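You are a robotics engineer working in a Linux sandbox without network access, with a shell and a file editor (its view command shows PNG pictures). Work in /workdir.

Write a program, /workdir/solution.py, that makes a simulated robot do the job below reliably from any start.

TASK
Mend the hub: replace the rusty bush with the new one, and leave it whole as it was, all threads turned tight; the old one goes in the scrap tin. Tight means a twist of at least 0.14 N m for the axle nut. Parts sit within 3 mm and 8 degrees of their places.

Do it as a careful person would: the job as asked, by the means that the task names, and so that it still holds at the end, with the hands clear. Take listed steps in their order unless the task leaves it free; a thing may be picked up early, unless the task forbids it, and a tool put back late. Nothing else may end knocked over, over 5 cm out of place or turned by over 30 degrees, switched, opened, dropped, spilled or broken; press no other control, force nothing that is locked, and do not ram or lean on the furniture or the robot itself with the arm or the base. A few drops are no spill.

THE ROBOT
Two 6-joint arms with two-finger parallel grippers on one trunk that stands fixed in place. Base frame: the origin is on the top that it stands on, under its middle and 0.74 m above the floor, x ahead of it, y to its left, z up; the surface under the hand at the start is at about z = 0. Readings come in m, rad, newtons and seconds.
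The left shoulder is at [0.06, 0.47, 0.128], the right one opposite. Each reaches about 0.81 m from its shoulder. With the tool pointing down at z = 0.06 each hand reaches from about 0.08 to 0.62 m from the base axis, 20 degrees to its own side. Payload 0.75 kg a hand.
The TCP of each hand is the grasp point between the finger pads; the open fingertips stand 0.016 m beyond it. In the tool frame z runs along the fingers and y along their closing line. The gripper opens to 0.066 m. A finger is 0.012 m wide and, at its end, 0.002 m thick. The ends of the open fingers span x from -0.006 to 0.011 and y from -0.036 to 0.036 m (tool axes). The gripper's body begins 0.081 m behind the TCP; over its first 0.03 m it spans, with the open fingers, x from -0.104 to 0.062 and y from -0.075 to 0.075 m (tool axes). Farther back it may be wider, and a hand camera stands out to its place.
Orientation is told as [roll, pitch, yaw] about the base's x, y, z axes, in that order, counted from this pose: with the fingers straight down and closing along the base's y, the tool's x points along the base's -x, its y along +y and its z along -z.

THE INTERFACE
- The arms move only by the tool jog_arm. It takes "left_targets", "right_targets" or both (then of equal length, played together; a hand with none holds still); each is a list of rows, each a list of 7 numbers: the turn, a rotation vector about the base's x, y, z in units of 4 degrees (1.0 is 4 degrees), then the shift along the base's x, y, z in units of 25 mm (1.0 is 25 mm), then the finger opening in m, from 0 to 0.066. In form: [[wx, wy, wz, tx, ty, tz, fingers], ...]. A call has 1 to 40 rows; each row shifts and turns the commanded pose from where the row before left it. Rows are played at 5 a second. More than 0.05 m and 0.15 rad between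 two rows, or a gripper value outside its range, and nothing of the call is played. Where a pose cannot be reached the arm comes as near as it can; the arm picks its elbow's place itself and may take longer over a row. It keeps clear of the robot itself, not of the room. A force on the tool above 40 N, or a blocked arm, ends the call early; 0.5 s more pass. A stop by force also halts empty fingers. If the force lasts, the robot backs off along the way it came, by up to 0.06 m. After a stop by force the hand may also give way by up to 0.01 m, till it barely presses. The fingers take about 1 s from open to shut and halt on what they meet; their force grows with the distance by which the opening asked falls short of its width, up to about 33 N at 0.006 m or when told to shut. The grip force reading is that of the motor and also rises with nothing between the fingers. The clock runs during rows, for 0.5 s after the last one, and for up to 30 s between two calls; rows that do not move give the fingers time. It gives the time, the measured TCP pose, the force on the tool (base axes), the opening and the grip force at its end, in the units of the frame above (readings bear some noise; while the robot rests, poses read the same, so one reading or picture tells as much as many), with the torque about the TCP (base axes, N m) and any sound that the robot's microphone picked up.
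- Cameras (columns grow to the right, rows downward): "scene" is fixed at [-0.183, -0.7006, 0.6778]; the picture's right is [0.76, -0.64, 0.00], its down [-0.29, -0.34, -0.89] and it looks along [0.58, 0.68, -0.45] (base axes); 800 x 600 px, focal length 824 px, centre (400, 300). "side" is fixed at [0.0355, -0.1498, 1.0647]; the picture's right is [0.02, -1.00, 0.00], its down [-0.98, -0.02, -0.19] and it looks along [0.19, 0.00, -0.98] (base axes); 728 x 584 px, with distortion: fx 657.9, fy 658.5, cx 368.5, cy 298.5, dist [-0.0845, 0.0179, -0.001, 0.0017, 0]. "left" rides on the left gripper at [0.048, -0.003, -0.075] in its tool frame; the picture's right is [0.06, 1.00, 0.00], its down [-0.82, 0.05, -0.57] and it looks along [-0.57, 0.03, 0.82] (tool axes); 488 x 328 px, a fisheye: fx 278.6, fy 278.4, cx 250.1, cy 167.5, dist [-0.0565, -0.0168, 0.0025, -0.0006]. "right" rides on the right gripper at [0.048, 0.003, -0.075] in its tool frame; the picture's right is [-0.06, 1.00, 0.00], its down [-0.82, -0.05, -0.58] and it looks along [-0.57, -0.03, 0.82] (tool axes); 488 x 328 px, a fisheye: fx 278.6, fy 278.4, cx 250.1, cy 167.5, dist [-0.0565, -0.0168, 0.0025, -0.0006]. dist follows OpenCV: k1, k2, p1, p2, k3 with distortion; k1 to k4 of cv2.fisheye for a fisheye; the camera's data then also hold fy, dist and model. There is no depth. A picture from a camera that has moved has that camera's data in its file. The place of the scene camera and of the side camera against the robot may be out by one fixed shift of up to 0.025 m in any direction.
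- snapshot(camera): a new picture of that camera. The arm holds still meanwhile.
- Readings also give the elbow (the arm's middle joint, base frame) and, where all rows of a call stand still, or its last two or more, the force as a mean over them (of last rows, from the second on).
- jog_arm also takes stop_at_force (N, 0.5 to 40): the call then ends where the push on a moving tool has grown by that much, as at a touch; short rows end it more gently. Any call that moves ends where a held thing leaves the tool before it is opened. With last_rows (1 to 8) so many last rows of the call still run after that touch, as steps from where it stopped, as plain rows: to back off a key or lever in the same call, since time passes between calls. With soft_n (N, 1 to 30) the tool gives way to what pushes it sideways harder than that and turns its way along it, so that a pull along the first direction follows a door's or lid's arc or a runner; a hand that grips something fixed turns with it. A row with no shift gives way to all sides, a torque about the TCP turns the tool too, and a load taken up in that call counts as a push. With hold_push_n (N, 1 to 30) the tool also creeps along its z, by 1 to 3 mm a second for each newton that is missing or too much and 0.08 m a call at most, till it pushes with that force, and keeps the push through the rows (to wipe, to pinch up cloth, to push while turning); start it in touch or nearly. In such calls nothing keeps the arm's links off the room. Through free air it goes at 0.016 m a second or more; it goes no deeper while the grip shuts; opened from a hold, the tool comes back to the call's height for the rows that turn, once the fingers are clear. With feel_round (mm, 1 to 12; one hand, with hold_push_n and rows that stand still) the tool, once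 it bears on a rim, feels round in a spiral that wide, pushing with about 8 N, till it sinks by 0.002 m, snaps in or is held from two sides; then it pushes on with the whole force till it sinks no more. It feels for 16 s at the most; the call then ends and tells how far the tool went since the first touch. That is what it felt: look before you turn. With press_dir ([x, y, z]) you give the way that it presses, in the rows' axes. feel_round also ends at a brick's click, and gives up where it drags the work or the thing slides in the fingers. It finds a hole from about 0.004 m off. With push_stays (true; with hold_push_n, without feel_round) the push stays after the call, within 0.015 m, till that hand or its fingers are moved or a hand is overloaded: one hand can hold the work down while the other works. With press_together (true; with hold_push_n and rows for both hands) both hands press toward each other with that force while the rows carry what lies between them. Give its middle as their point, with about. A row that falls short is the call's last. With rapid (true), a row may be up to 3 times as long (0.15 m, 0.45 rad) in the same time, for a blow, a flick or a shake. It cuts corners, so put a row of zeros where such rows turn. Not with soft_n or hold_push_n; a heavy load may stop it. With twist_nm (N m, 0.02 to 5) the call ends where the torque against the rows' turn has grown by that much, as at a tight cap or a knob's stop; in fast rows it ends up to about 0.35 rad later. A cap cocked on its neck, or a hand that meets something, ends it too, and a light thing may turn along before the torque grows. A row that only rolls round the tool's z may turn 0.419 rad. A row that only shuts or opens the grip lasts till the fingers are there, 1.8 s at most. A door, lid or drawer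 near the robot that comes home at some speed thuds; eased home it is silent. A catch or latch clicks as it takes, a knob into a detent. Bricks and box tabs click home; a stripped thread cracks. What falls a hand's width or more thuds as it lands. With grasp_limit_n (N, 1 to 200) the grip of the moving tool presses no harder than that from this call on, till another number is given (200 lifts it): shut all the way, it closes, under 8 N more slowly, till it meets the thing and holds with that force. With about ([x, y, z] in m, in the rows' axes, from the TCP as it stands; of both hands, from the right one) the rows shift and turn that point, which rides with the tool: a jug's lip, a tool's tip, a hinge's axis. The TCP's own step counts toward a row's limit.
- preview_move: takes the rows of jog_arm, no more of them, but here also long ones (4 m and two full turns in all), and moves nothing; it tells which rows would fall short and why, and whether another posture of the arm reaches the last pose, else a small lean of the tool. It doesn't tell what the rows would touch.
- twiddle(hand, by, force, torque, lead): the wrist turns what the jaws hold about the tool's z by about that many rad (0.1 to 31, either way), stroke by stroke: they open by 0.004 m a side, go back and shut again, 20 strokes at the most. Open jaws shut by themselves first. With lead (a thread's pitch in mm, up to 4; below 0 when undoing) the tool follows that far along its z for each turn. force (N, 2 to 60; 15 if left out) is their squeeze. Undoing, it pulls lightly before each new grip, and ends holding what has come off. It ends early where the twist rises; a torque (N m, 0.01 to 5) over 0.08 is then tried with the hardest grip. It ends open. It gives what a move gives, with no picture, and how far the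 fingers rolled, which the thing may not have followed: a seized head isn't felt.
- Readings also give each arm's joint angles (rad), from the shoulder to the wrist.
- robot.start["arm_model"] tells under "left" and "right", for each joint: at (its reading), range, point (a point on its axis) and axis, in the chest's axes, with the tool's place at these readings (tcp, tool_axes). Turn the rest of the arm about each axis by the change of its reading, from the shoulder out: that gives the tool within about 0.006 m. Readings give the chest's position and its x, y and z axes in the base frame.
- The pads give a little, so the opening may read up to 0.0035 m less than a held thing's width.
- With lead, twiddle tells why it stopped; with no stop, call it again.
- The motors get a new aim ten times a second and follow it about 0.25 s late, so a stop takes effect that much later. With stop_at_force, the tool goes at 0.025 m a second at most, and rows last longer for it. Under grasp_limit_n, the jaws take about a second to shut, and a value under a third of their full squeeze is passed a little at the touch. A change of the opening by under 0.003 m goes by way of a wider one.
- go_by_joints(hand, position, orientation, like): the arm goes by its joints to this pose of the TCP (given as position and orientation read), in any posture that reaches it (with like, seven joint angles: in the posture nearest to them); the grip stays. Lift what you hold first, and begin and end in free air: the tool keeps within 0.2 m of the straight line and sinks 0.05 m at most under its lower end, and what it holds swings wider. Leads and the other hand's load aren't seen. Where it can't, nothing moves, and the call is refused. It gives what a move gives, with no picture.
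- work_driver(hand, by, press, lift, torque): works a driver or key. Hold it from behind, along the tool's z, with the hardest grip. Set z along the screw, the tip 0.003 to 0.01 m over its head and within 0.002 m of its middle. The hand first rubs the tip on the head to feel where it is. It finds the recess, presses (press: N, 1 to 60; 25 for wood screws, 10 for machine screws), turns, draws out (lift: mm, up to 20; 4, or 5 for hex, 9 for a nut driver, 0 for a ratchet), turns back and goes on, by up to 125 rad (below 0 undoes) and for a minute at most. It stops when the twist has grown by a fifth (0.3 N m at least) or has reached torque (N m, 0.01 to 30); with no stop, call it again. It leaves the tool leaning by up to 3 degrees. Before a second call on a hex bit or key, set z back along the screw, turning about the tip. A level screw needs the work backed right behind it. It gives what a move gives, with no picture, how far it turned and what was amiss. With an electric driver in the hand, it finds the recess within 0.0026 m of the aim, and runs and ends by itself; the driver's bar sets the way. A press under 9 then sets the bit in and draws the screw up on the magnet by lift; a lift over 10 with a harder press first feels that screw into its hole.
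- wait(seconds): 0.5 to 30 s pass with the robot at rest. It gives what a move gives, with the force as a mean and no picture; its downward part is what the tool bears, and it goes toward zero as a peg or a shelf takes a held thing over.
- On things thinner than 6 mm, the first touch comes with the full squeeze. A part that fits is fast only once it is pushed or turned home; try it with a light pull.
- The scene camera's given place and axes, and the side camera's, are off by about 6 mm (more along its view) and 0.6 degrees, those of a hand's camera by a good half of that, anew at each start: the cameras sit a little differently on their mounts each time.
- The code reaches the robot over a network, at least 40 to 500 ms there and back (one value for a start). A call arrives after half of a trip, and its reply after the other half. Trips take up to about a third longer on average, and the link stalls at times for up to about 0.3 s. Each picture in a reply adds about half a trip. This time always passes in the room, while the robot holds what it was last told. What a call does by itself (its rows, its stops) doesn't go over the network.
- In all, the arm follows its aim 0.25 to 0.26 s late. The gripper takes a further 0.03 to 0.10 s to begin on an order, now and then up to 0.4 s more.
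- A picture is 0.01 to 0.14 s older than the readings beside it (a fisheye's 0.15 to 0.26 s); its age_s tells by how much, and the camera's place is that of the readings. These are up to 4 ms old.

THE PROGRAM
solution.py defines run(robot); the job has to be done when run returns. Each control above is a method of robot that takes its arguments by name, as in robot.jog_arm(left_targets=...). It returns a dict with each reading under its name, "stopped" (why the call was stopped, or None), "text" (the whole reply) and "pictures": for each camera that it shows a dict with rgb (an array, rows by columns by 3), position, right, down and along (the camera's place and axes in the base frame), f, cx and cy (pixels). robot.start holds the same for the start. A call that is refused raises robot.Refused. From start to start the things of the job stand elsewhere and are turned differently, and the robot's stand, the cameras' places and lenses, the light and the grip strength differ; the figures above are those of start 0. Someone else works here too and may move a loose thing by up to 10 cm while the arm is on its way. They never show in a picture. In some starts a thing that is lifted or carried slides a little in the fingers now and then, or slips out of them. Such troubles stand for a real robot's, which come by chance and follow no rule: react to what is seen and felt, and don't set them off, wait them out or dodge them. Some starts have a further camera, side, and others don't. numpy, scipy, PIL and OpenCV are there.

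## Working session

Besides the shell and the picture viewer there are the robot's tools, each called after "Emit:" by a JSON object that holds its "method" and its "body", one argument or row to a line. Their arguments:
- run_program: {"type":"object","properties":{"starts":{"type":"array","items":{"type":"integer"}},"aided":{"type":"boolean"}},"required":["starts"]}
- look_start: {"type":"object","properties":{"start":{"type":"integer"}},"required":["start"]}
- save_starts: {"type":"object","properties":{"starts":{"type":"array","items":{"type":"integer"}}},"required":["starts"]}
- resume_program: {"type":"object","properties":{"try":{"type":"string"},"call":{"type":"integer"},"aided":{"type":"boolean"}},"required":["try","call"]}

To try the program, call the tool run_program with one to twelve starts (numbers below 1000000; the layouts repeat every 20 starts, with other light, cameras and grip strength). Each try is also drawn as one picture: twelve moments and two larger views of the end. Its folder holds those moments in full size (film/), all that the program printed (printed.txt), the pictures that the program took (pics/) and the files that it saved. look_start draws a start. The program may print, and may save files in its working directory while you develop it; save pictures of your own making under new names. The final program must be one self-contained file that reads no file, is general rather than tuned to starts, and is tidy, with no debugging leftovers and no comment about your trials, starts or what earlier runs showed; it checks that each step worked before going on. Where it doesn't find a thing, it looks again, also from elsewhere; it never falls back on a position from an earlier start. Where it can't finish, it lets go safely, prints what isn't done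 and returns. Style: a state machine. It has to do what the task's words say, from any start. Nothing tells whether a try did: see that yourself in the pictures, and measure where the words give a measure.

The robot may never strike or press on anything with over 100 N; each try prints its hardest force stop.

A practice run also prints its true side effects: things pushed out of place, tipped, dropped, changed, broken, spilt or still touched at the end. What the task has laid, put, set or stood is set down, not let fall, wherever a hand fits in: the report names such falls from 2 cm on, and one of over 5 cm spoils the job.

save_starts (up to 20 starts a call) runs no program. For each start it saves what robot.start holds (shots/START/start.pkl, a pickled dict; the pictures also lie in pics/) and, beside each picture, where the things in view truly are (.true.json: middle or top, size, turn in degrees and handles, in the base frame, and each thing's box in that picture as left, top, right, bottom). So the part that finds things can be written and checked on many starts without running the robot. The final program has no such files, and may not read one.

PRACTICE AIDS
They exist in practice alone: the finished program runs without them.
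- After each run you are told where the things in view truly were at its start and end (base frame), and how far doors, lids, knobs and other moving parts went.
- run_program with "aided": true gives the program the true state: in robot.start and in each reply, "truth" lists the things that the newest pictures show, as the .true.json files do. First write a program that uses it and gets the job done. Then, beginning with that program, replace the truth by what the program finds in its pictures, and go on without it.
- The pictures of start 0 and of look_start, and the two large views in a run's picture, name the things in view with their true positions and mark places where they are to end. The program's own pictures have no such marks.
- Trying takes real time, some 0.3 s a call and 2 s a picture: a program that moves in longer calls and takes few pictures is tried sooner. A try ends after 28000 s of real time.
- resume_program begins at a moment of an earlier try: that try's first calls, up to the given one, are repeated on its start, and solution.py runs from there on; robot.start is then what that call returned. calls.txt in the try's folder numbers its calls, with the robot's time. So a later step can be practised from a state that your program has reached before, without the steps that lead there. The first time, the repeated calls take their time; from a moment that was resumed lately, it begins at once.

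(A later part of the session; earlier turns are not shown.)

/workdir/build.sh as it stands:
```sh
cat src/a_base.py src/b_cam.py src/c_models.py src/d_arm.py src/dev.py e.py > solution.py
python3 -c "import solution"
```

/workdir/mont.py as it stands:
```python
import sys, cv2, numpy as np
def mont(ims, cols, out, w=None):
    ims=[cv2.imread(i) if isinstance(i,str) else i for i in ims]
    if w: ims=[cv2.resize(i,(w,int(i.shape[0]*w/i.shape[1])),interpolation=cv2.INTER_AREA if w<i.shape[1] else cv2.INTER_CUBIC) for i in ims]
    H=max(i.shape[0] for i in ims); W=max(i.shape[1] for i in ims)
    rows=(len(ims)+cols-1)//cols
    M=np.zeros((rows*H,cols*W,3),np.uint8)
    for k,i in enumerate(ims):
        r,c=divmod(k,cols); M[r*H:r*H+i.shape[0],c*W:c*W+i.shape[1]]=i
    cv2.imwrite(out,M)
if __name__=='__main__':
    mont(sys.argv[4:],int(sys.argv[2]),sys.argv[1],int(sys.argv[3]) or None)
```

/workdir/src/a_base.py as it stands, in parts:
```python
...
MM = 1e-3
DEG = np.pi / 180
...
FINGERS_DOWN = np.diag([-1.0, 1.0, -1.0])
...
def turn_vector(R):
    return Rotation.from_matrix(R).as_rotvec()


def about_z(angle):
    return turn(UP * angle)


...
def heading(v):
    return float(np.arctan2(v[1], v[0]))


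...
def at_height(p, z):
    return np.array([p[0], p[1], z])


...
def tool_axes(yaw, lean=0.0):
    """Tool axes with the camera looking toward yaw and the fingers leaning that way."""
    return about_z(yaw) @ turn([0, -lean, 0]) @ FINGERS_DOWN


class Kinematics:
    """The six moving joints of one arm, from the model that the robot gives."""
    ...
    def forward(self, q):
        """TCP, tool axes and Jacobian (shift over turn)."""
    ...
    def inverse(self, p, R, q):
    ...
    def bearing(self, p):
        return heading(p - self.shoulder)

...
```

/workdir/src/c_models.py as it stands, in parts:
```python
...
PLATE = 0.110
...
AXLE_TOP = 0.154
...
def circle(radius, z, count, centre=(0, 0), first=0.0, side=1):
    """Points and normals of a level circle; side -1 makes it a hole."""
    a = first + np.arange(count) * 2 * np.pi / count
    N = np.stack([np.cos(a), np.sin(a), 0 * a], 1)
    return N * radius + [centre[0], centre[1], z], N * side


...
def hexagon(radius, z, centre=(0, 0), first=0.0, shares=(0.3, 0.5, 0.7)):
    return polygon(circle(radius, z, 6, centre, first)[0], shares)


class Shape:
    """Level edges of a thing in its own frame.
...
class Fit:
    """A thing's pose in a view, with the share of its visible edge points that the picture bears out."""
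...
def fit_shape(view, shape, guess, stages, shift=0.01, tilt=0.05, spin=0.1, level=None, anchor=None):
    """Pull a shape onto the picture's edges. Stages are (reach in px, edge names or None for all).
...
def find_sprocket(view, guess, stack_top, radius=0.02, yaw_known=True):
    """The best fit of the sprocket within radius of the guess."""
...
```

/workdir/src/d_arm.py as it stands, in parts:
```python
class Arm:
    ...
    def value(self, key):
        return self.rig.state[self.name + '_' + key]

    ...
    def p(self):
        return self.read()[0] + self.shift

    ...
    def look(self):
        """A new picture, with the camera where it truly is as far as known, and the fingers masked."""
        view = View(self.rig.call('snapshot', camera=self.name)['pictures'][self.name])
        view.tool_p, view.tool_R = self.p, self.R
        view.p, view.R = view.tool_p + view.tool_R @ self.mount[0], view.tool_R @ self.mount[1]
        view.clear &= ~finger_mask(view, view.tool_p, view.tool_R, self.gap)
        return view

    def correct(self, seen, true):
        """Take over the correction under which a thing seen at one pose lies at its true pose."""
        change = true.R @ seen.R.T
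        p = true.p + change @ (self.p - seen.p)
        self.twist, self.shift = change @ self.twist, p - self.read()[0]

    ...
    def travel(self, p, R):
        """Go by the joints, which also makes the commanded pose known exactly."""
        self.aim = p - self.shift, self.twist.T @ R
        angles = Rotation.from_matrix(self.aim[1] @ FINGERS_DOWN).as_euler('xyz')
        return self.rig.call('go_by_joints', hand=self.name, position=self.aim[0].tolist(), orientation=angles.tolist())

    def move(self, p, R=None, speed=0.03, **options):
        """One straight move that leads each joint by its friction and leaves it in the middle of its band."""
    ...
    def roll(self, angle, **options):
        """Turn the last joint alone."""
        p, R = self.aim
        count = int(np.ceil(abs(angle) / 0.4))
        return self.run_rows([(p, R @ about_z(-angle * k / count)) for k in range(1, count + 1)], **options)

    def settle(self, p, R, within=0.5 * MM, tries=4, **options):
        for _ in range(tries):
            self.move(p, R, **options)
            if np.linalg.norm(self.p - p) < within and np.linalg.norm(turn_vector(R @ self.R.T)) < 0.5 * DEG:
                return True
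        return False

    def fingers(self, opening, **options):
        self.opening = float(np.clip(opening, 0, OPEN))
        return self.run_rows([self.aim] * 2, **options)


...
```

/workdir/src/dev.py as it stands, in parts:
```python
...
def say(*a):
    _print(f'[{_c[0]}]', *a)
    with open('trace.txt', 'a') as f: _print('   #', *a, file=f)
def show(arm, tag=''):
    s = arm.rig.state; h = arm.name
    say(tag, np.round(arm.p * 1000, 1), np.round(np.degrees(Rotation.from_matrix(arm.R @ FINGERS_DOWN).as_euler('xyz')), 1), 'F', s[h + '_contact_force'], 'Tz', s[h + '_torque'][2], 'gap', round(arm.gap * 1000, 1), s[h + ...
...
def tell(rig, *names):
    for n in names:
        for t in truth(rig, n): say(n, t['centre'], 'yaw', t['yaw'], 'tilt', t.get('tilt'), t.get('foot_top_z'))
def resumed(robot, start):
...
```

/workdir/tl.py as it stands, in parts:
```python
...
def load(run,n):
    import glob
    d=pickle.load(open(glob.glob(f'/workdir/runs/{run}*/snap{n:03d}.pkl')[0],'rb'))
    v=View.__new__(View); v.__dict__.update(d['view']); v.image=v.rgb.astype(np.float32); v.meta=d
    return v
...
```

View /workdir/v/a.png

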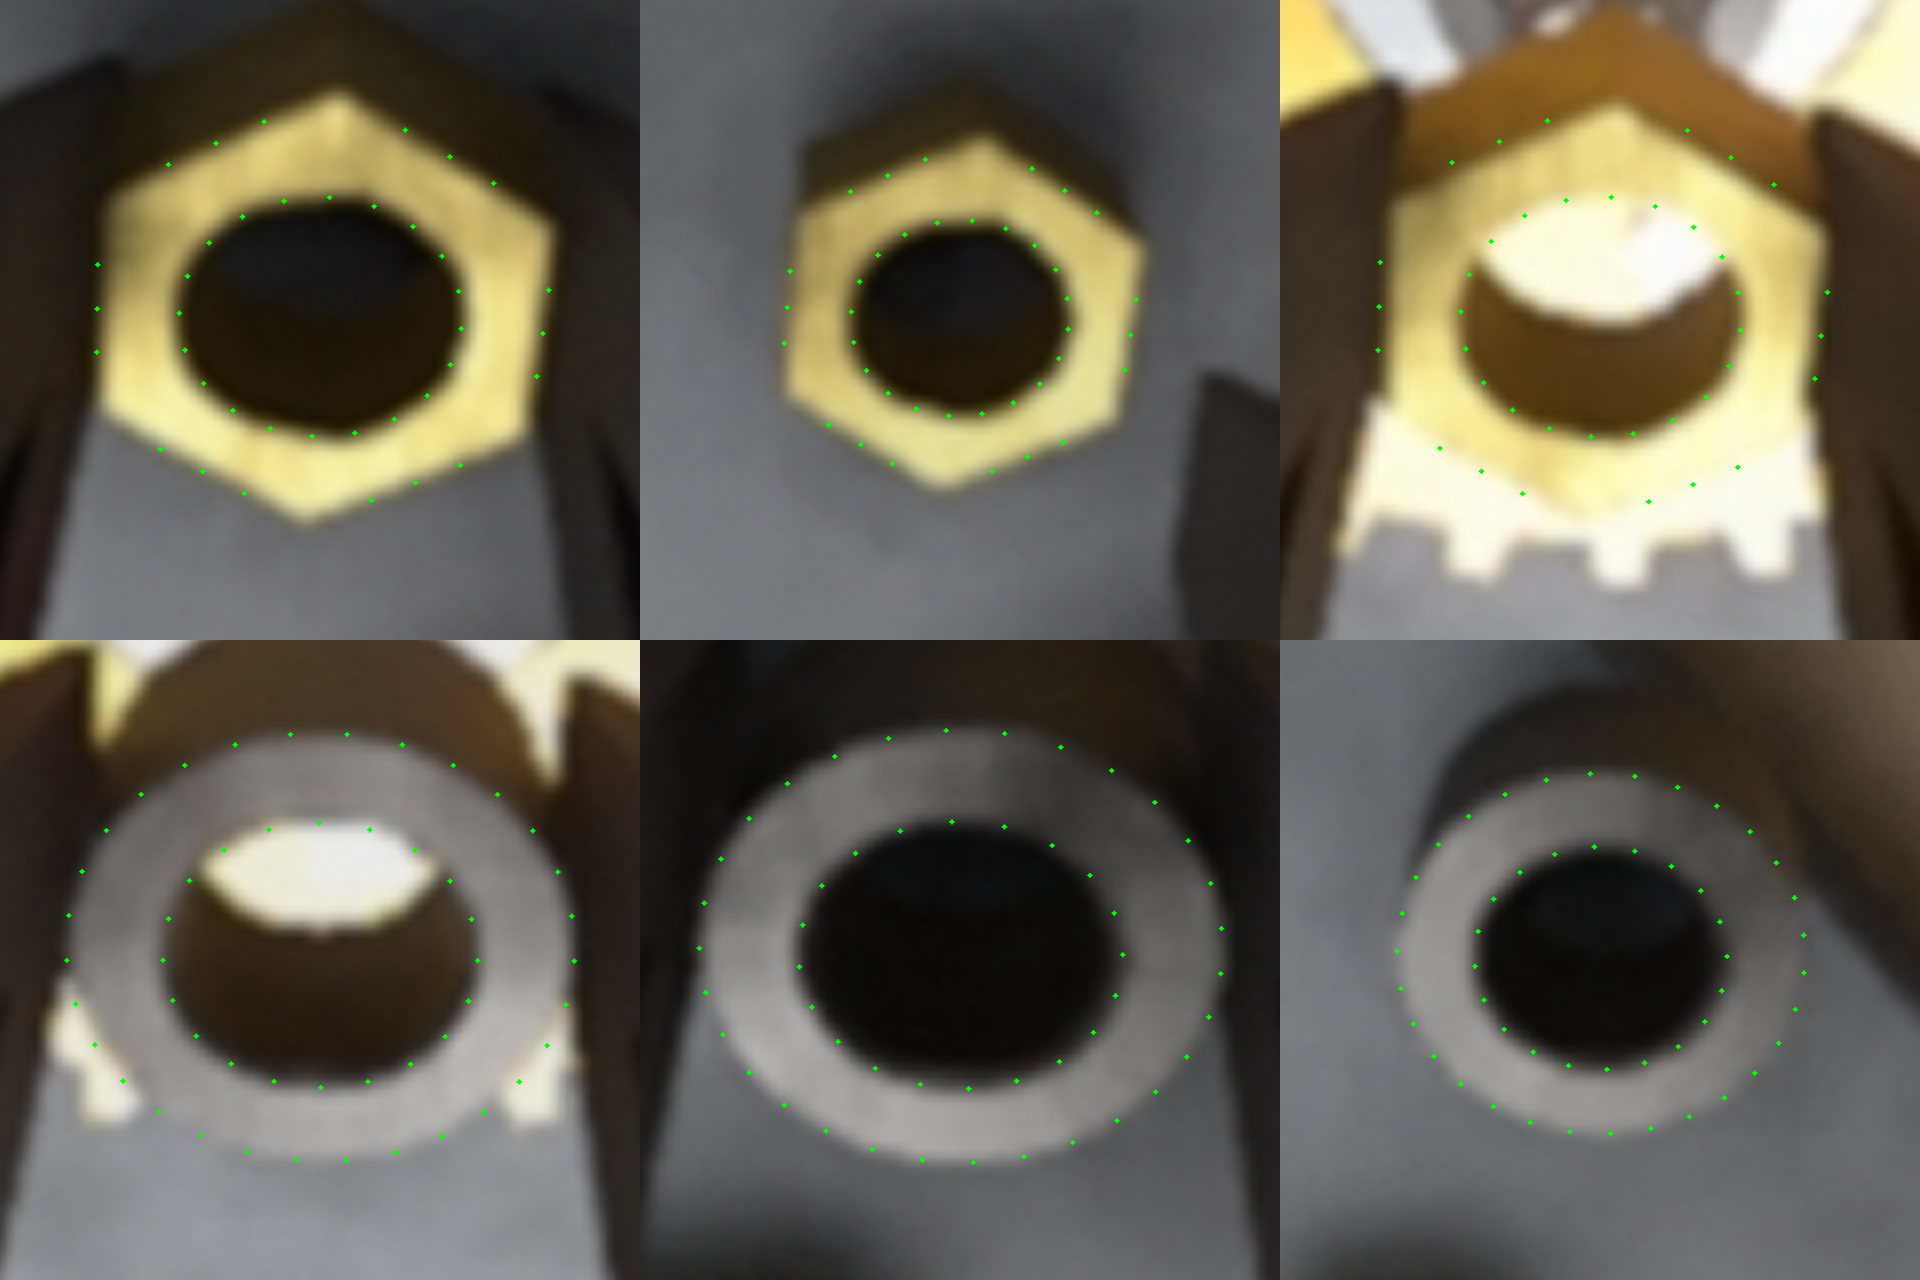

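```bash
cd /workdir; cat > e.py <<'E'


def run(robot):
    rig = resumed(robot, 13); L, Rr = rig.left, rig.right
    d = pickle.load(open('/workdir/runs/010_start13/snap027.pkl', 'rb')); L.shift, L.twist = d['shift'], d['twist']
    hub = Fit([0.321, 0.059, PLATE], about_z(-94 * DEG)); az = L.kin.bearing(hub.p)
    nut = Shape([(hexagon(0.01097, 0), 'flat', 'o', 0), (circle(0.0063, 0, 20, side=-1), 'flat', 'b', 0)])
    spacer = Shape([(circle(0.011, 0, 30), 'flat', 'o', 0), (circle(0.0068, 0, 20, side=-1), 'flat', 'b', 0)])
    def relook(r=0.006):
        v = L.look(); f = find_sprocket(v, hub, AXLE_TOP - PLATE, r)
        say('fit', (f.p - hub.p) * 1000, turn_vector(f.R @ hub.R.T) / DEG, round(f.share, 2), f.count)
        if f.share > 0.6: L.correct(f, hub)
    L.travel(at_height(L.p, 0.2), tool_axes(az))
    for shape, top, yaw, tall, seat in ((spacer, np.array([0.235, 0.306, 0.026]), -45 * DEG, 0.014, 0.125), (nut, np.array([0.259, 0.268, 0.023]), -45 * DEG, 0.011, 0.1465)):
        R = tool_axes(yaw); L.opening = 0.04
        for z in (0.2, 0.06, 0.045, 0.031, 0.031):
            L.settle(at_height(top, z), R, 1 * MM, tries=2)
            if z > 0.1: continue
            v = L.look(); f = fit_shape(v, shape, Fit(top, about_z(yaw)), ((9, None), (5, None), (3, None), (2, None)), shift=0.005, level=0.002, tilt=0.001, spin=0.05)
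            say('part', (f.p - top) * 1000, f.share)
            if f.share > 0.6: L.shift = L.shift + top - f.p
        L.fingers(0); show(L, 'shut'); hold = L.R.T @ (top - L.p)
        L.move(at_height(L.p, 0.2), R)
        v = L.look(); f = fit_shape(v, shape, Fit(L.p + L.R @ hold, about_z(yaw)), ((5, None), (3, None), (2, None)), shift=0.002, tilt=0.001, spin=0.05)
        say(hold * 1000); hold = L.R.T @ (f.p - L.p); say('in hand', hold * 1000, f.share)
        if shape is nut: R = tool_axes(az + 2.8)
        goal = lambda z: at_height(hub.p, z + tall) - R @ hold
        L.move(goal(0.175), tool_axes(az)); relook(0.01); L.move(goal(0.175), R); relook(); L.settle(goal(0.160), R, 0.7 * MM); relook(); L.settle(goal(0.158), R, 0.7 * MM)
        for z in np.r_[np.arange(0.152, seat, -0.005), seat - 0.001, seat - 0.003]:
            L.move(goal(z), R, speed=0.003); say('  ', z, (L.p - goal(z)) * 1000, L.value('contact_force'), rig.state['stopped'])
        L.look(); tell(rig, 'axle spacer' if shape is spacer else 'axle nut')
        if shape is spacer:
            L.fingers(0.04); L.edges = L.SAG + np.stack([-L.BAND, L.BAND]); L.move(at_height(L.p, 0.2))
    z = L.p[2]
    def joint(): return L.value('joint angles')[6]
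    for k in range(10):
        L.fingers(0); j = joint()
        r = L.roll(-2.9 - j, twist_nm=0.15); show(L, 'turned'); say(joint() - j)
        L.look(); tell(rig, 'axle nut')
        if r['stopped']: say(r['text']); break
        z += (joint() - j) / 2 / np.pi * 0.00125
        L.fingers(0.034); L.roll(5 * np.pi / 3)
        if abs(L.p[2] - z) > 1.0 * MM: L.move(at_height(L.p, z), tool_axes(heading(-L.R[:, 0])))
E
./build.sh; tail -1 runs/013_start13/calls.txt
```

```text
381 700.0 s jog_arm
```

Emit:
{"method": "resume_program", "body": {
  "try": "runs/013_start13",
  "call": 381,
  "aided": true
}}

```text
start 13: the program ran to its end; ended at 948 s after 120 calls; force stops 4, the hardest at 43 N; side effects: rh nut is still touched; picture: runs/014_start13/film.png
truly, at the start (base frame, m): rear wheel hub middle [0.321, 0.059, 0.083], turned -94.0 degrees; bush middle [0.256, 0.188, 0.024], turned 72.0 degrees; gold sprocket middle [0.321, 0.059, 0.105], turned -94.0 degrees; axle spacer middle [0.321, 0.059, 0.132], turned -94.0 degrees; axle nut middle [0.321, 0.059, 0.144], turned -94.0 degrees; tin top [0.349, 0.226, 0.016], turned 104.0 degrees; scrap tin middle [0.349, 0.226, 0.027], turned 104.0 degrees; grey job board middle [0.345, 0.027, 0.01], turned -89.0 degrees; orange t-shirt middle [0.458, 0.447, 0.044], its own corners (two of the hem, then the upper outer ends) [[0.552, 0.455, 0.003], [0.448, 0.429, 0.002], [0.539, 0.576, 0.012], [0.527, 0.388, 0.001]], the middle of its top edge [0.348, 0.479, 0.005], 12% lying open; rear hub leaflet middle [0.609, 0.025, 0.133], turned -90.0 degrees
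truly, at the end (base frame, m): rear wheel hub middle [0.318, 0.066, 0.083], turned -93.0 degrees; bush middle [0.342, 0.038, 0.09], turned -95.0 degrees; bush middle [0.29, 0.041, 0.09], turned -93.0 degrees; gold sprocket middle [0.318, 0.066, 0.105], turned -94.0 degrees; axle spacer middle [0.226, 0.282, 0.019], turned -79.0 degrees; axle nut middle [0.318, 0.066, 0.144], turned 102.0 degrees; rusty bush middle [0.343, 0.228, 0.028], turned -31.0 degrees; tin top [0.346, 0.232, 0.016], turned 104.0 degrees; grey job board middle [0.341, 0.033, 0.01], turned -89.0 degrees; scrap tin middle [0.346, 0.232, 0.027], turned 104.0 degrees; rear hub leaflet middle [0.609, 0.025, 0.133], turned -90.0 degrees; fork seal carton middle [0.368, -0.48, 0.01], turned -90.0 degrees; spark plug carton middle [0.215, -0.48, 0.012], turned -90.0 degrees; orange t-shirt middle [0.458, 0.447, 0.044], its own corners (two of the hem, then the upper outer ends) [[0.552, 0.455, 0.003], [0.448, 0.429, 0.002], [0.539, 0.576, 0.012], [0.527, 0.388, 0.001]], the middle of its top edge [0.348, 0.479, 0.005], 12% lying open
truly, parts that move: green flat box left side turns from 90 (shut) to 0 (open) degrees: 0 at the start, 0 to 0 on the way, 0 at the end; green flat box left back ear turns from 90 (shut) to 0 (open) degrees: 0 at the start, 0 to 0 on the way, 0 at the end
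rned [319.3  61.7 163.7] [  0.6  -0.3 137.7] F [-5.6, 10.0, -8.6] Tz 0.01 gap 18.4 24.0 
[77] -5.6850000000000005
[78] axle nut [0.321, 0.059, 0.151] yaw 137.0 tilt 0 [0.145, 0.156]
[83] turned [320.8  60.4 159.1] [  0.8  -0.3 137.3] F [-5.5, 9.3, -5.0] Tz 0.06 gap 18.2 23.7 
[83] -5.24
[84] axle nut [0.321, 0.059, 0.15] yaw -163.0 tilt 0 [0.144, 0.155]
[89] turned [318.3  62.5 160.5] [  0.8  -0.8 137.6] F [-3.1, 5.3, -0.5] Tz -0.01 gap 18.3 24.3 
[89] -5.2219999999999995
[90] axle nut [0.321, 0.059, 0.149] yaw -103.0 tilt 0 [0.143, 0.154]
[95] turned [315.4  66.1 155.6] [  0.4  -1.7 137.5] F [-7.1, 11.8, -8.8] Tz 0.01 gap 18.3 23.8 
[95] -5.229
[96] axle nut [0.319, 0.061, 0.148] yaw -43.0 tilt 0 [0.142, 0.153]
[101] turned [316.9  66.1 158.9] [  0.9  -0.4 137.6] F [-1.5, 3.0, -2.2] Tz 0.04 gap 18.3 24.1 
[101] -5.229
[102] axle nut [0.32, 0.062, 0.147] yaw 17.0 tilt 0 [0.141, 0.152]
[107] turned [315.   68.6 158.1] [  1.   -1.  137.4] F [-4.5, 8.6, -6.1] Tz 0.05 gap 18.3 24.1 
[107] -5.2330000000000005
[108] axle nut [0.319, 0.063, 0.146] yaw 77.0 tilt 0 [0.14, 0.151]
[113] turned [313.8  71.3 157.3] [  0.9  -1.  137.8] F [-7.4, 8.6, -3.4] Tz 0.07 gap 18.1 23.6 
[113] -5.226
[114] axle nut [0.318, 0.066, 0.145] yaw 137.0 tilt 0 [0.139, 0.15]
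[119] turned [316.9  67.9 158.1] [-1.3  0.  41.4] F [-3.0, 3.9, 1.2] Tz -0.15 gap 18.5 24.0 stopped in row 3 (left hand): the torque grew by the amount asked; the commanded pose is now the measured one
[119] -0.6150000000000002
[120] axle nut [0.318, 0.066, 0.144] yaw 102.0 tilt 0 [0.139, 0.15]
[120] time: 947.3
left_position: [0.3139, 0.0592, 0.1575]
left_orientation: [-0.059, 0.0, 0.689]
left_contact_force: [-3.0, 3.9, 1.2]
left_torque: [-0.09, 0.01, -0.15]
left_finger_gap: 0.0185
left_grip_force: 24.0
left_joint angles: [1.021, 0.401, 0.0, 1.25, -0.007, 1.431, 1.71]
left_elbow: [0.15, 0.3238, 0.3804]
right_position: [0.3036, -0.3068, 0.2524]
right_orientation: [-0.051, -0.339, 1.138]
right_contact_force: [0.2, 0.0, -0.2]
right_torque: [-0.01, -0.01, 0.0]
right_finger_gap: 0.0661
right_grip_force: 0.1
right_joint angles: [0.478, -0.417, 0.0, 1.941, 0.169, 1.319, -0.67]
right_elbow: [0.0, -0.5016, 0.4262]
left joints allow a turn about the tool's z of: [4.712, -1.222]
chest position: [0.0002, 0.0001, 0.1278]
chest axes: [[1.0, 0.0, 0.0], [0.0, 1.0, 0.0], [0.0, 0.0, 1.0]]
stops so far: 4, the hardest at 43 N
stopped in row 3 (left hand): the torque grew by the amount asked; the commanded pose is now the measured one
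```

```bash
cd /workdir; cut -c1-150 runs/014_start13/printed.txt | head -62
```

```text
[5] part [-1.6595  1.3737 -0.0981] 0.14
[8] part [-1.878   1.6871  0.0545] 0.1
[10] part [ 0.7002 -1.3783  0.0765] 0.18
[13] part [-3.0256  2.2188  0.0919] 0.18
[14] shut [235.7 305.4  31.5] [ -0.1  -0.2 -45. ] F [-0.6, -1.3, -1.8] Tz -0.02 gap 0.0 19.2 
[16] [ 0.9382 -0.1161  5.5374]
[16] in hand [ 0.9382 -0.1161  5.5374] 0.0
[18] fit [-0.4404 -0.8009  0.6691] [ 0.1167  0.0286 -0.3328] 0.92 130
[20] fit [-0.2495  0.0514  0.2152] [-0.0924 -0.0041  0.0339] 0.93 129
[25] fit [-0.0005  0.0727 -0.4135] [-0.0537  0.0081  0.038 ] 0.91 122
[30]    0.152 [-0.0711 -0.7238 -1.2719] [2.3, -2.3, -0.2] None
[31]    0.147 [-0.3711 -0.0238  2.3281] [2.4, -5.2, 3.3] None
[32]    0.142 [-0.3711  0.0762  7.3281] [4.1, -6.7, 11.0] None
[33]    0.13699999999999998 [-0.4711  0.2762 12.4281] [2.3, -4.2, 16.9] None
[34]    0.13199999999999998 [-1.2711 -0.7238 17.5281] [3.4, -6.0, 3.5] stopped in row 8 (left hand): the force on the tool passed its limit at 43 N (t
[35]    0.12699999999999997 [-1.2711 -0.8238 22.6281] [3.0, -5.9, 2.4] stopped in row 11 (left hand): the force on the tool passed its limit at 41 N (
[36]    0.124 [-1.2711 -0.8238 25.6281] [4.4, -4.8, 3.4] stopped in row 10 (left hand): the force on the tool passed its limit at 43 N (the readings a
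[37]    0.122 [-1.2711 -0.9238 27.7281] [3.0, -6.0, 3.4] stopped in row 11 (left hand): the force on the tool passed its limit at 43 N (the readings a
[38] axle spacer [0.23, 0.276, 0.019] yaw -79.0 tilt 0 [0.012, 0.026]
[45] part [ 3.3389  0.7877 -2.4424] 0.9736842105263158
[48] part [ 0.4997 -0.2881 -0.9516] 0.9736842105263158
[51] part [ 0.2595 -0.1571  0.4459] 0.9736842105263158
[54] part [-0.2213 -0.0948  0.4311] 1.0
[55] shut [260.5 266.9  35.2] [ -0.   -1.2 -44.8] F [-2.7, 1.8, 3.4] Tz -0.07 gap 18.4 23.9 
[57] [ 2.0627 -0.2986 12.1417]
[57] in hand [ 2.1179 -0.0177 12.305 ] 1.0
[59] fit [-3.1728 -0.6621  2.4219] [-0.0473  0.4197 -0.0987] 0.85 144
[61] fit [ 0.6904 -2.1365  0.2995] [0.0744 0.0495 0.0755] 0.83 145
[66] fit [-0.1232  0.4287 -0.2131] [-0.038  -0.1482 -0.0376] 0.89 138
[71]    0.152 [-0.6278 -0.8256 -1.0883] [5.7, -9.4, 4.0] None
[72]    0.147 [0.8722 1.4744 2.6117] [5.3, -7.9, 7.5] None
[73]    0.1455 [0.6722 1.3744 3.5117] [-2.1, 6.7, 2.5] None
[74]    0.1435 [-0.4278  0.8744 -2.1883] [0.2, 2.9, 0.4] None
[75] axle nut [0.321, 0.059, 0.152] yaw 103.0 tilt 0 [0.146, 0.157]
[77] turned [319.3  61.7 163.7] [  0.6  -0.3 137.7] F [-5.6, 10.0, -8.6] Tz 0.01 gap 18.4 24.0 
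[77] -5.6850000000000005
[78] axle nut [0.321, 0.059, 0.151] yaw 137.0 tilt 0 [0.145, 0.156]
[83] turned [320.8  60.4 159.1] [  0.8  -0.3 137.3] F [-5.5, 9.3, -5.0] Tz 0.06 gap 18.2 23.7 
[83] -5.24
[84] axle nut [0.321, 0.059, 0.15] yaw -163.0 tilt 0 [0.144, 0.155]
[89] turned [318.3  62.5 160.5] [  0.8  -0.8 137.6] F [-3.1, 5.3, -0.5] Tz -0.01 gap 18.3 24.3 
[89] -5.2219999999999995
[90] axle nut [0.321, 0.059, 0.149] yaw -103.0 tilt 0 [0.143, 0.154]
[95] turned [315.4  66.1 155.6] [  0.4  -1.7 137.5] F [-7.1, 11.8, -8.8] Tz 0.01 gap 18.3 23.8 
[95] -5.229
[96] axle nut [0.319, 0.061, 0.148] yaw -43.0 tilt 0 [0.142, 0.153]
[101] turned [316.9  66.1 158.9] [  0.9  -0.4 137.6] F [-1.5, 3.0, -2.2] Tz 0.04 gap 18.3 24.1 
[101] -5.229
[102] axle nut [0.32, 0.062, 0.147] yaw 17.0 tilt 0 [0.141, 0.152]
[107] turned [315.   68.6 158.1] [  1.   -1.  137.4] F [-4.5, 8.6, -6.1] Tz 0.05 gap 18.3 24.1 
[107] -5.2330000000000005
[108] axle nut [0.319, 0.063, 0.146] yaw 77.0 tilt 0 [0.14, 0.151]
[113] turned [313.8  71.3 157.3] [  0.9  -1.  137.8] F [-7.4, 8.6, -3.4] Tz 0.07 gap 18.1 23.6 
[113] -5.226
[114] axle nut [0.318, 0.066, 0.145] yaw 137.0 tilt 0 [0.139, 0.15]
[119] turned [316.9  67.9 158.1] [-1.3  0.  41.4] F [-3.0, 3.9, 1.2] Tz -0.15 gap 18.5 24.0 stopped in row 3 (left hand): the torque grew by the amoun
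[119] -0.6150000000000002
[120] axle nut [0.318, 0.066, 0.144] yaw 102.0 tilt 0 [0.139, 0.15]
[120] time: 947.3
left_position: [0.3139, 0.0592, 0.1575]
left_orientation: [-0.059, 0.0, 0.689]
left_contact_force: [-3.0, 3.9, 1.2]
```

```bash
cd /workdir; cat > t6.py <<'E'
from tl import *
import glob
s=pickle.load(open('shots/13/start.pkl','rb'))
for name in ('left','right'):
    K=Kinematics(s,name); print(name,K.range.T,K.at,K.span,K.hand); print(K.points,K.axes)
    E=[]
    for f in sorted(glob.glob('runs/01[0-4]_start13/snap*.pkl'))[::7]:
        st=pickle.load(open(f,'rb'))['state']
        raw=np.array(st[name+'_joint angles'])[K.used]; p=np.array(st[name+'_position']); R=Rotation.from_euler('xyz',st[name+'_orientation']).as_matrix()@FINGERS_DOWN
        pp,RR,_=K.forward(raw); q=K.inverse(p,R,raw)
        if name=='left' or len(E)%3==0: print(raw,(pp-p)*1000,turn_vector(RR@R.T)*1000,(q-raw)*1000)
        E.append(0)
E
python3 t6.py | cut -c1-200 | awk 'NR<=60'
```

```text
left [[-3.0543 -1.8151  0.0349 -3.0543 -1.8326 -3.0543]
 [ 3.0543  1.2217  3.1067  3.0543  2.1991  3.0543]] [ 0.6423 -0.1393  1.4512 -0.0009  1.8418  0.6395] 0.6058709533593616 0.19981451398734776
[[0.0602 0.4701 0.0798]
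 [0.0602 0.4701 0.1278]
 [0.0741 0.4597 0.4332]
 [0.2289 0.3439 0.4844]
 [0.3063 0.286  0.51  ]
 [0.3053 0.2868 0.4052]] [[ 0.      0.     -1.    ]
 [ 0.599   0.8007  0.    ]
 [ 0.599   0.8007  0.    ]
 [-0.7741  0.5791 -0.2559]
 [ 0.5988  0.8009  0.0009]
 [ 0.0093 -0.0081  0.9999]]
[ 1.009  0.353  1.136 -0.002  1.677  0.003] [-0.1148 -0.2525  0.0038] [-0.1793 -0.3264 -1.0871] [-0.5953 -0.3531  0.5594  0.1938  0.1203  0.5076]
[ 1.028  0.468  1.112 -0.005  1.548 -0.005] [-0.1809 -0.1572 -0.6446] [ 0.5172  2.4548 -1.4496] [ 0.2761 -1.5932  0.4686 -1.8602 -0.5755  1.7456]
[ 0.89  -0.225  1.864 -0.007  1.485 -0.152] [-0.0637 -0.0111 -0.4367] [-0.7256  1.1442  0.0451] [ 0.7306 -0.095  -1.3583 -1.3619  1.3035  0.7675]
[ 0.888 -0.229  1.864 -0.007  1.484 -0.154] [ 0.1995  0.3738 -0.2568] [1.1129 0.1354 0.0559] [ 0.9372 -0.1368 -0.7139  0.5793 -0.0921  0.8449]
[ 1.019  0.449  1.108 -0.01   1.55   0.487] [ 0.532   0.3826 -0.7973] [1.1414 0.462  0.8242] [ 1.2544 -0.7701 -1.389   0.1902  0.9492  0.4235]
[ 1.037  0.344  1.501 -0.012  1.258  0.154] [-0.1054 -0.1414 -0.3018] [1.4358 0.4018 1.1124] [-0.557  -1.4353  1.2076  0.4686 -1.233  -1.7838]
[ 1.037  0.314  1.41  -0.01   1.379  0.152] [ 0.0908  0.2121 -0.2549] [ 1.268   1.0091 -1.113 ] [ 0.5375 -0.755   0.3196 -0.2963 -1.1525  1.7088]
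[ 1.038  0.326  1.447 -0.01   1.332  0.159] [0.3843 0.1008 0.1522] [-0.3354 -0.2477  1.4155] [ 0.8137  0.0075  0.4959  0.0666 -0.0947 -0.6147]
[ 0.984  0.119  2.082 -0.009  0.901  0.105] [ 0.2841  0.2808 -0.0778] [ 1.6314 -0.1835 -0.8181] [ 0.5569 -0.6216  0.5788  1.2682 -1.2095  0.637 ]
[ 1.035  0.326  1.47  -0.007  1.3    0.152] [ 0.3124  0.5092 -0.7207] [1.6309 1.424  0.9596] [ 1.3439 -1.0241 -0.8361 -0.4268 -0.2655  0.4816]
[ 1.038  0.328  1.473 -0.01   1.295  0.161] [ 0.7353  0.2386 -0.3827] [ 0.0244 -0.4938  1.1368] [ 1.4755 -0.7138 -0.2325  0.4418  1.1784  0.2266]
[ 1.035  0.312  1.471 -0.009  1.314  0.157] [ 0.0768 -0.0421  0.0896] [-1.0096 -0.5902  0.5381] [ 0.0934  0.5815 -0.6066  0.0151  1.1906 -0.4589]
[ 1.033 -0.202  2.065 -0.014  1.066  0.005] [ 0.1613  0.3207 -0.79  ] [ 1.7235  0.3376 -1.0195] [ 0.807  -1.1242 -1.3935  0.2261  0.8865  1.7905]
[ 1.031 -0.206  2.065 -0.014  1.065  0.005] [ 0.6693  0.0785 -0.6363] [ 0.0066 -0.6869  0.9694] [ 1.6071 -1.3231 -0.9604  0.5243  2.6363  0.4653]
[ 0.784 -0.194  2.45  -0.003  0.841 -0.028] [ 0.6009 -0.2932  0.0603] [-0.4504 -1.3191  1.6373] [ 0.3438 -1.1207  1.3338  0.8993  1.0352 -1.8667]
[ 1.026  0.412  1.196 -0.007  1.452  0.206] [-0.0058  0.116  -0.1138] [-0.5671  0.5535 -0.5115] [ 0.4557  0.5362 -1.2355 -0.8487  0.9044  0.9958]
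[ 1.03   0.487  0.977 -0.023  1.676  2.793] [-0.1496  0.0266 -0.5039] [ 0.0067  0.9236 -0.7666] [ 0.0877  0.2835 -2.1442 -0.7979  1.397   0.7362]
[ 1.014  0.428  1.203  0.012  1.478 -2.904] [ 0.307  -0.0161  0.0105] [-0.1494  0.1863 -0.9496] [ 0.639  -0.6636  1.0923 -0.2894 -0.4193  1.602 ]
right [[-3.0543 -1.8151  0.0349 -3.0543 -1.8326 -3.0543]
 [ 3.0543  1.2217  3.1067  3.0543  2.1991  3.0543]] [1.0741 0.6334 0.3292 0.0009 2.1979 1.0695] 0.605896038224734 0.19973537493393606
[[ 0.0602 -0.4699  0.0798]
 [ 0.0602 -0.4699  0.1278]
 [ 0.1677 -0.2716  0.3344]
 [ 0.2459 -0.1273  0.4487]
 [ 0.285  -0.0551  0.5058]
 [ 0.284  -0.0568  0.4011]] [[ 0.      0.      1.    ]
 [-0.8792  0.4765  0.    ]
 [-0.8792  0.4765  0.    ]
 [ 0.3911  0.7215  0.5714]
 [-0.8794  0.4761  0.0007]
 [-0.0096 -0.0163 -0.9998]]
[ 0.309 -0.394  1.801  0.     1.752  0.01 ] [ 0.5361  0.143  -0.4342] [-0.1079 -0.369   1.3127] [-0.0874 -1.3522 -0.3861  0.2402  2.0571  1.2646]
[ 1.112  0.595  0.922 -0.033  1.307 -0.017] [-0.3208  0.068  -0.3177] [-0.4277  0.1254 -1.7628] [-0.856   0.0125 -0.9922  0.9278  0.4553 -2.7209]
[ 0.778 -0.215  1.923  0.086  1.093 -0.382] [ 0.3998  0.4065 -0.3269] [ 1.2766  0.8847 -0.2338] [ 0.903  -1.8596  0.5837 -1.9412  1.4628  1.1246]
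[ 0.778 -0.215  1.923  0.086  1.093 -0.382] [ 0.0998  0.4065 -0.1269] [0.3678 1.3004 0.7668] [ 0.1798 -1.6625  1.2923 -1.5882 -0.3902  1.2039]
[ 1.107  0.599  0.873 -0.033  1.339 -0.021] [-0.271   0.1731 -0.6001] [-2.2311  1.3445  0.6115] [-0.4671 -2.4778  2.8488 -0.27   -2.9622  0.2276]
[ 0.478 -0.417  1.941  0.169  1.319 -0.668] [ 0.4998  0.1446 -0.4807] [-1.357   0.8473 -1.4123] [-0.5818 -2.3386  0.5676  1.3868  0.7188 -1.9186]
```

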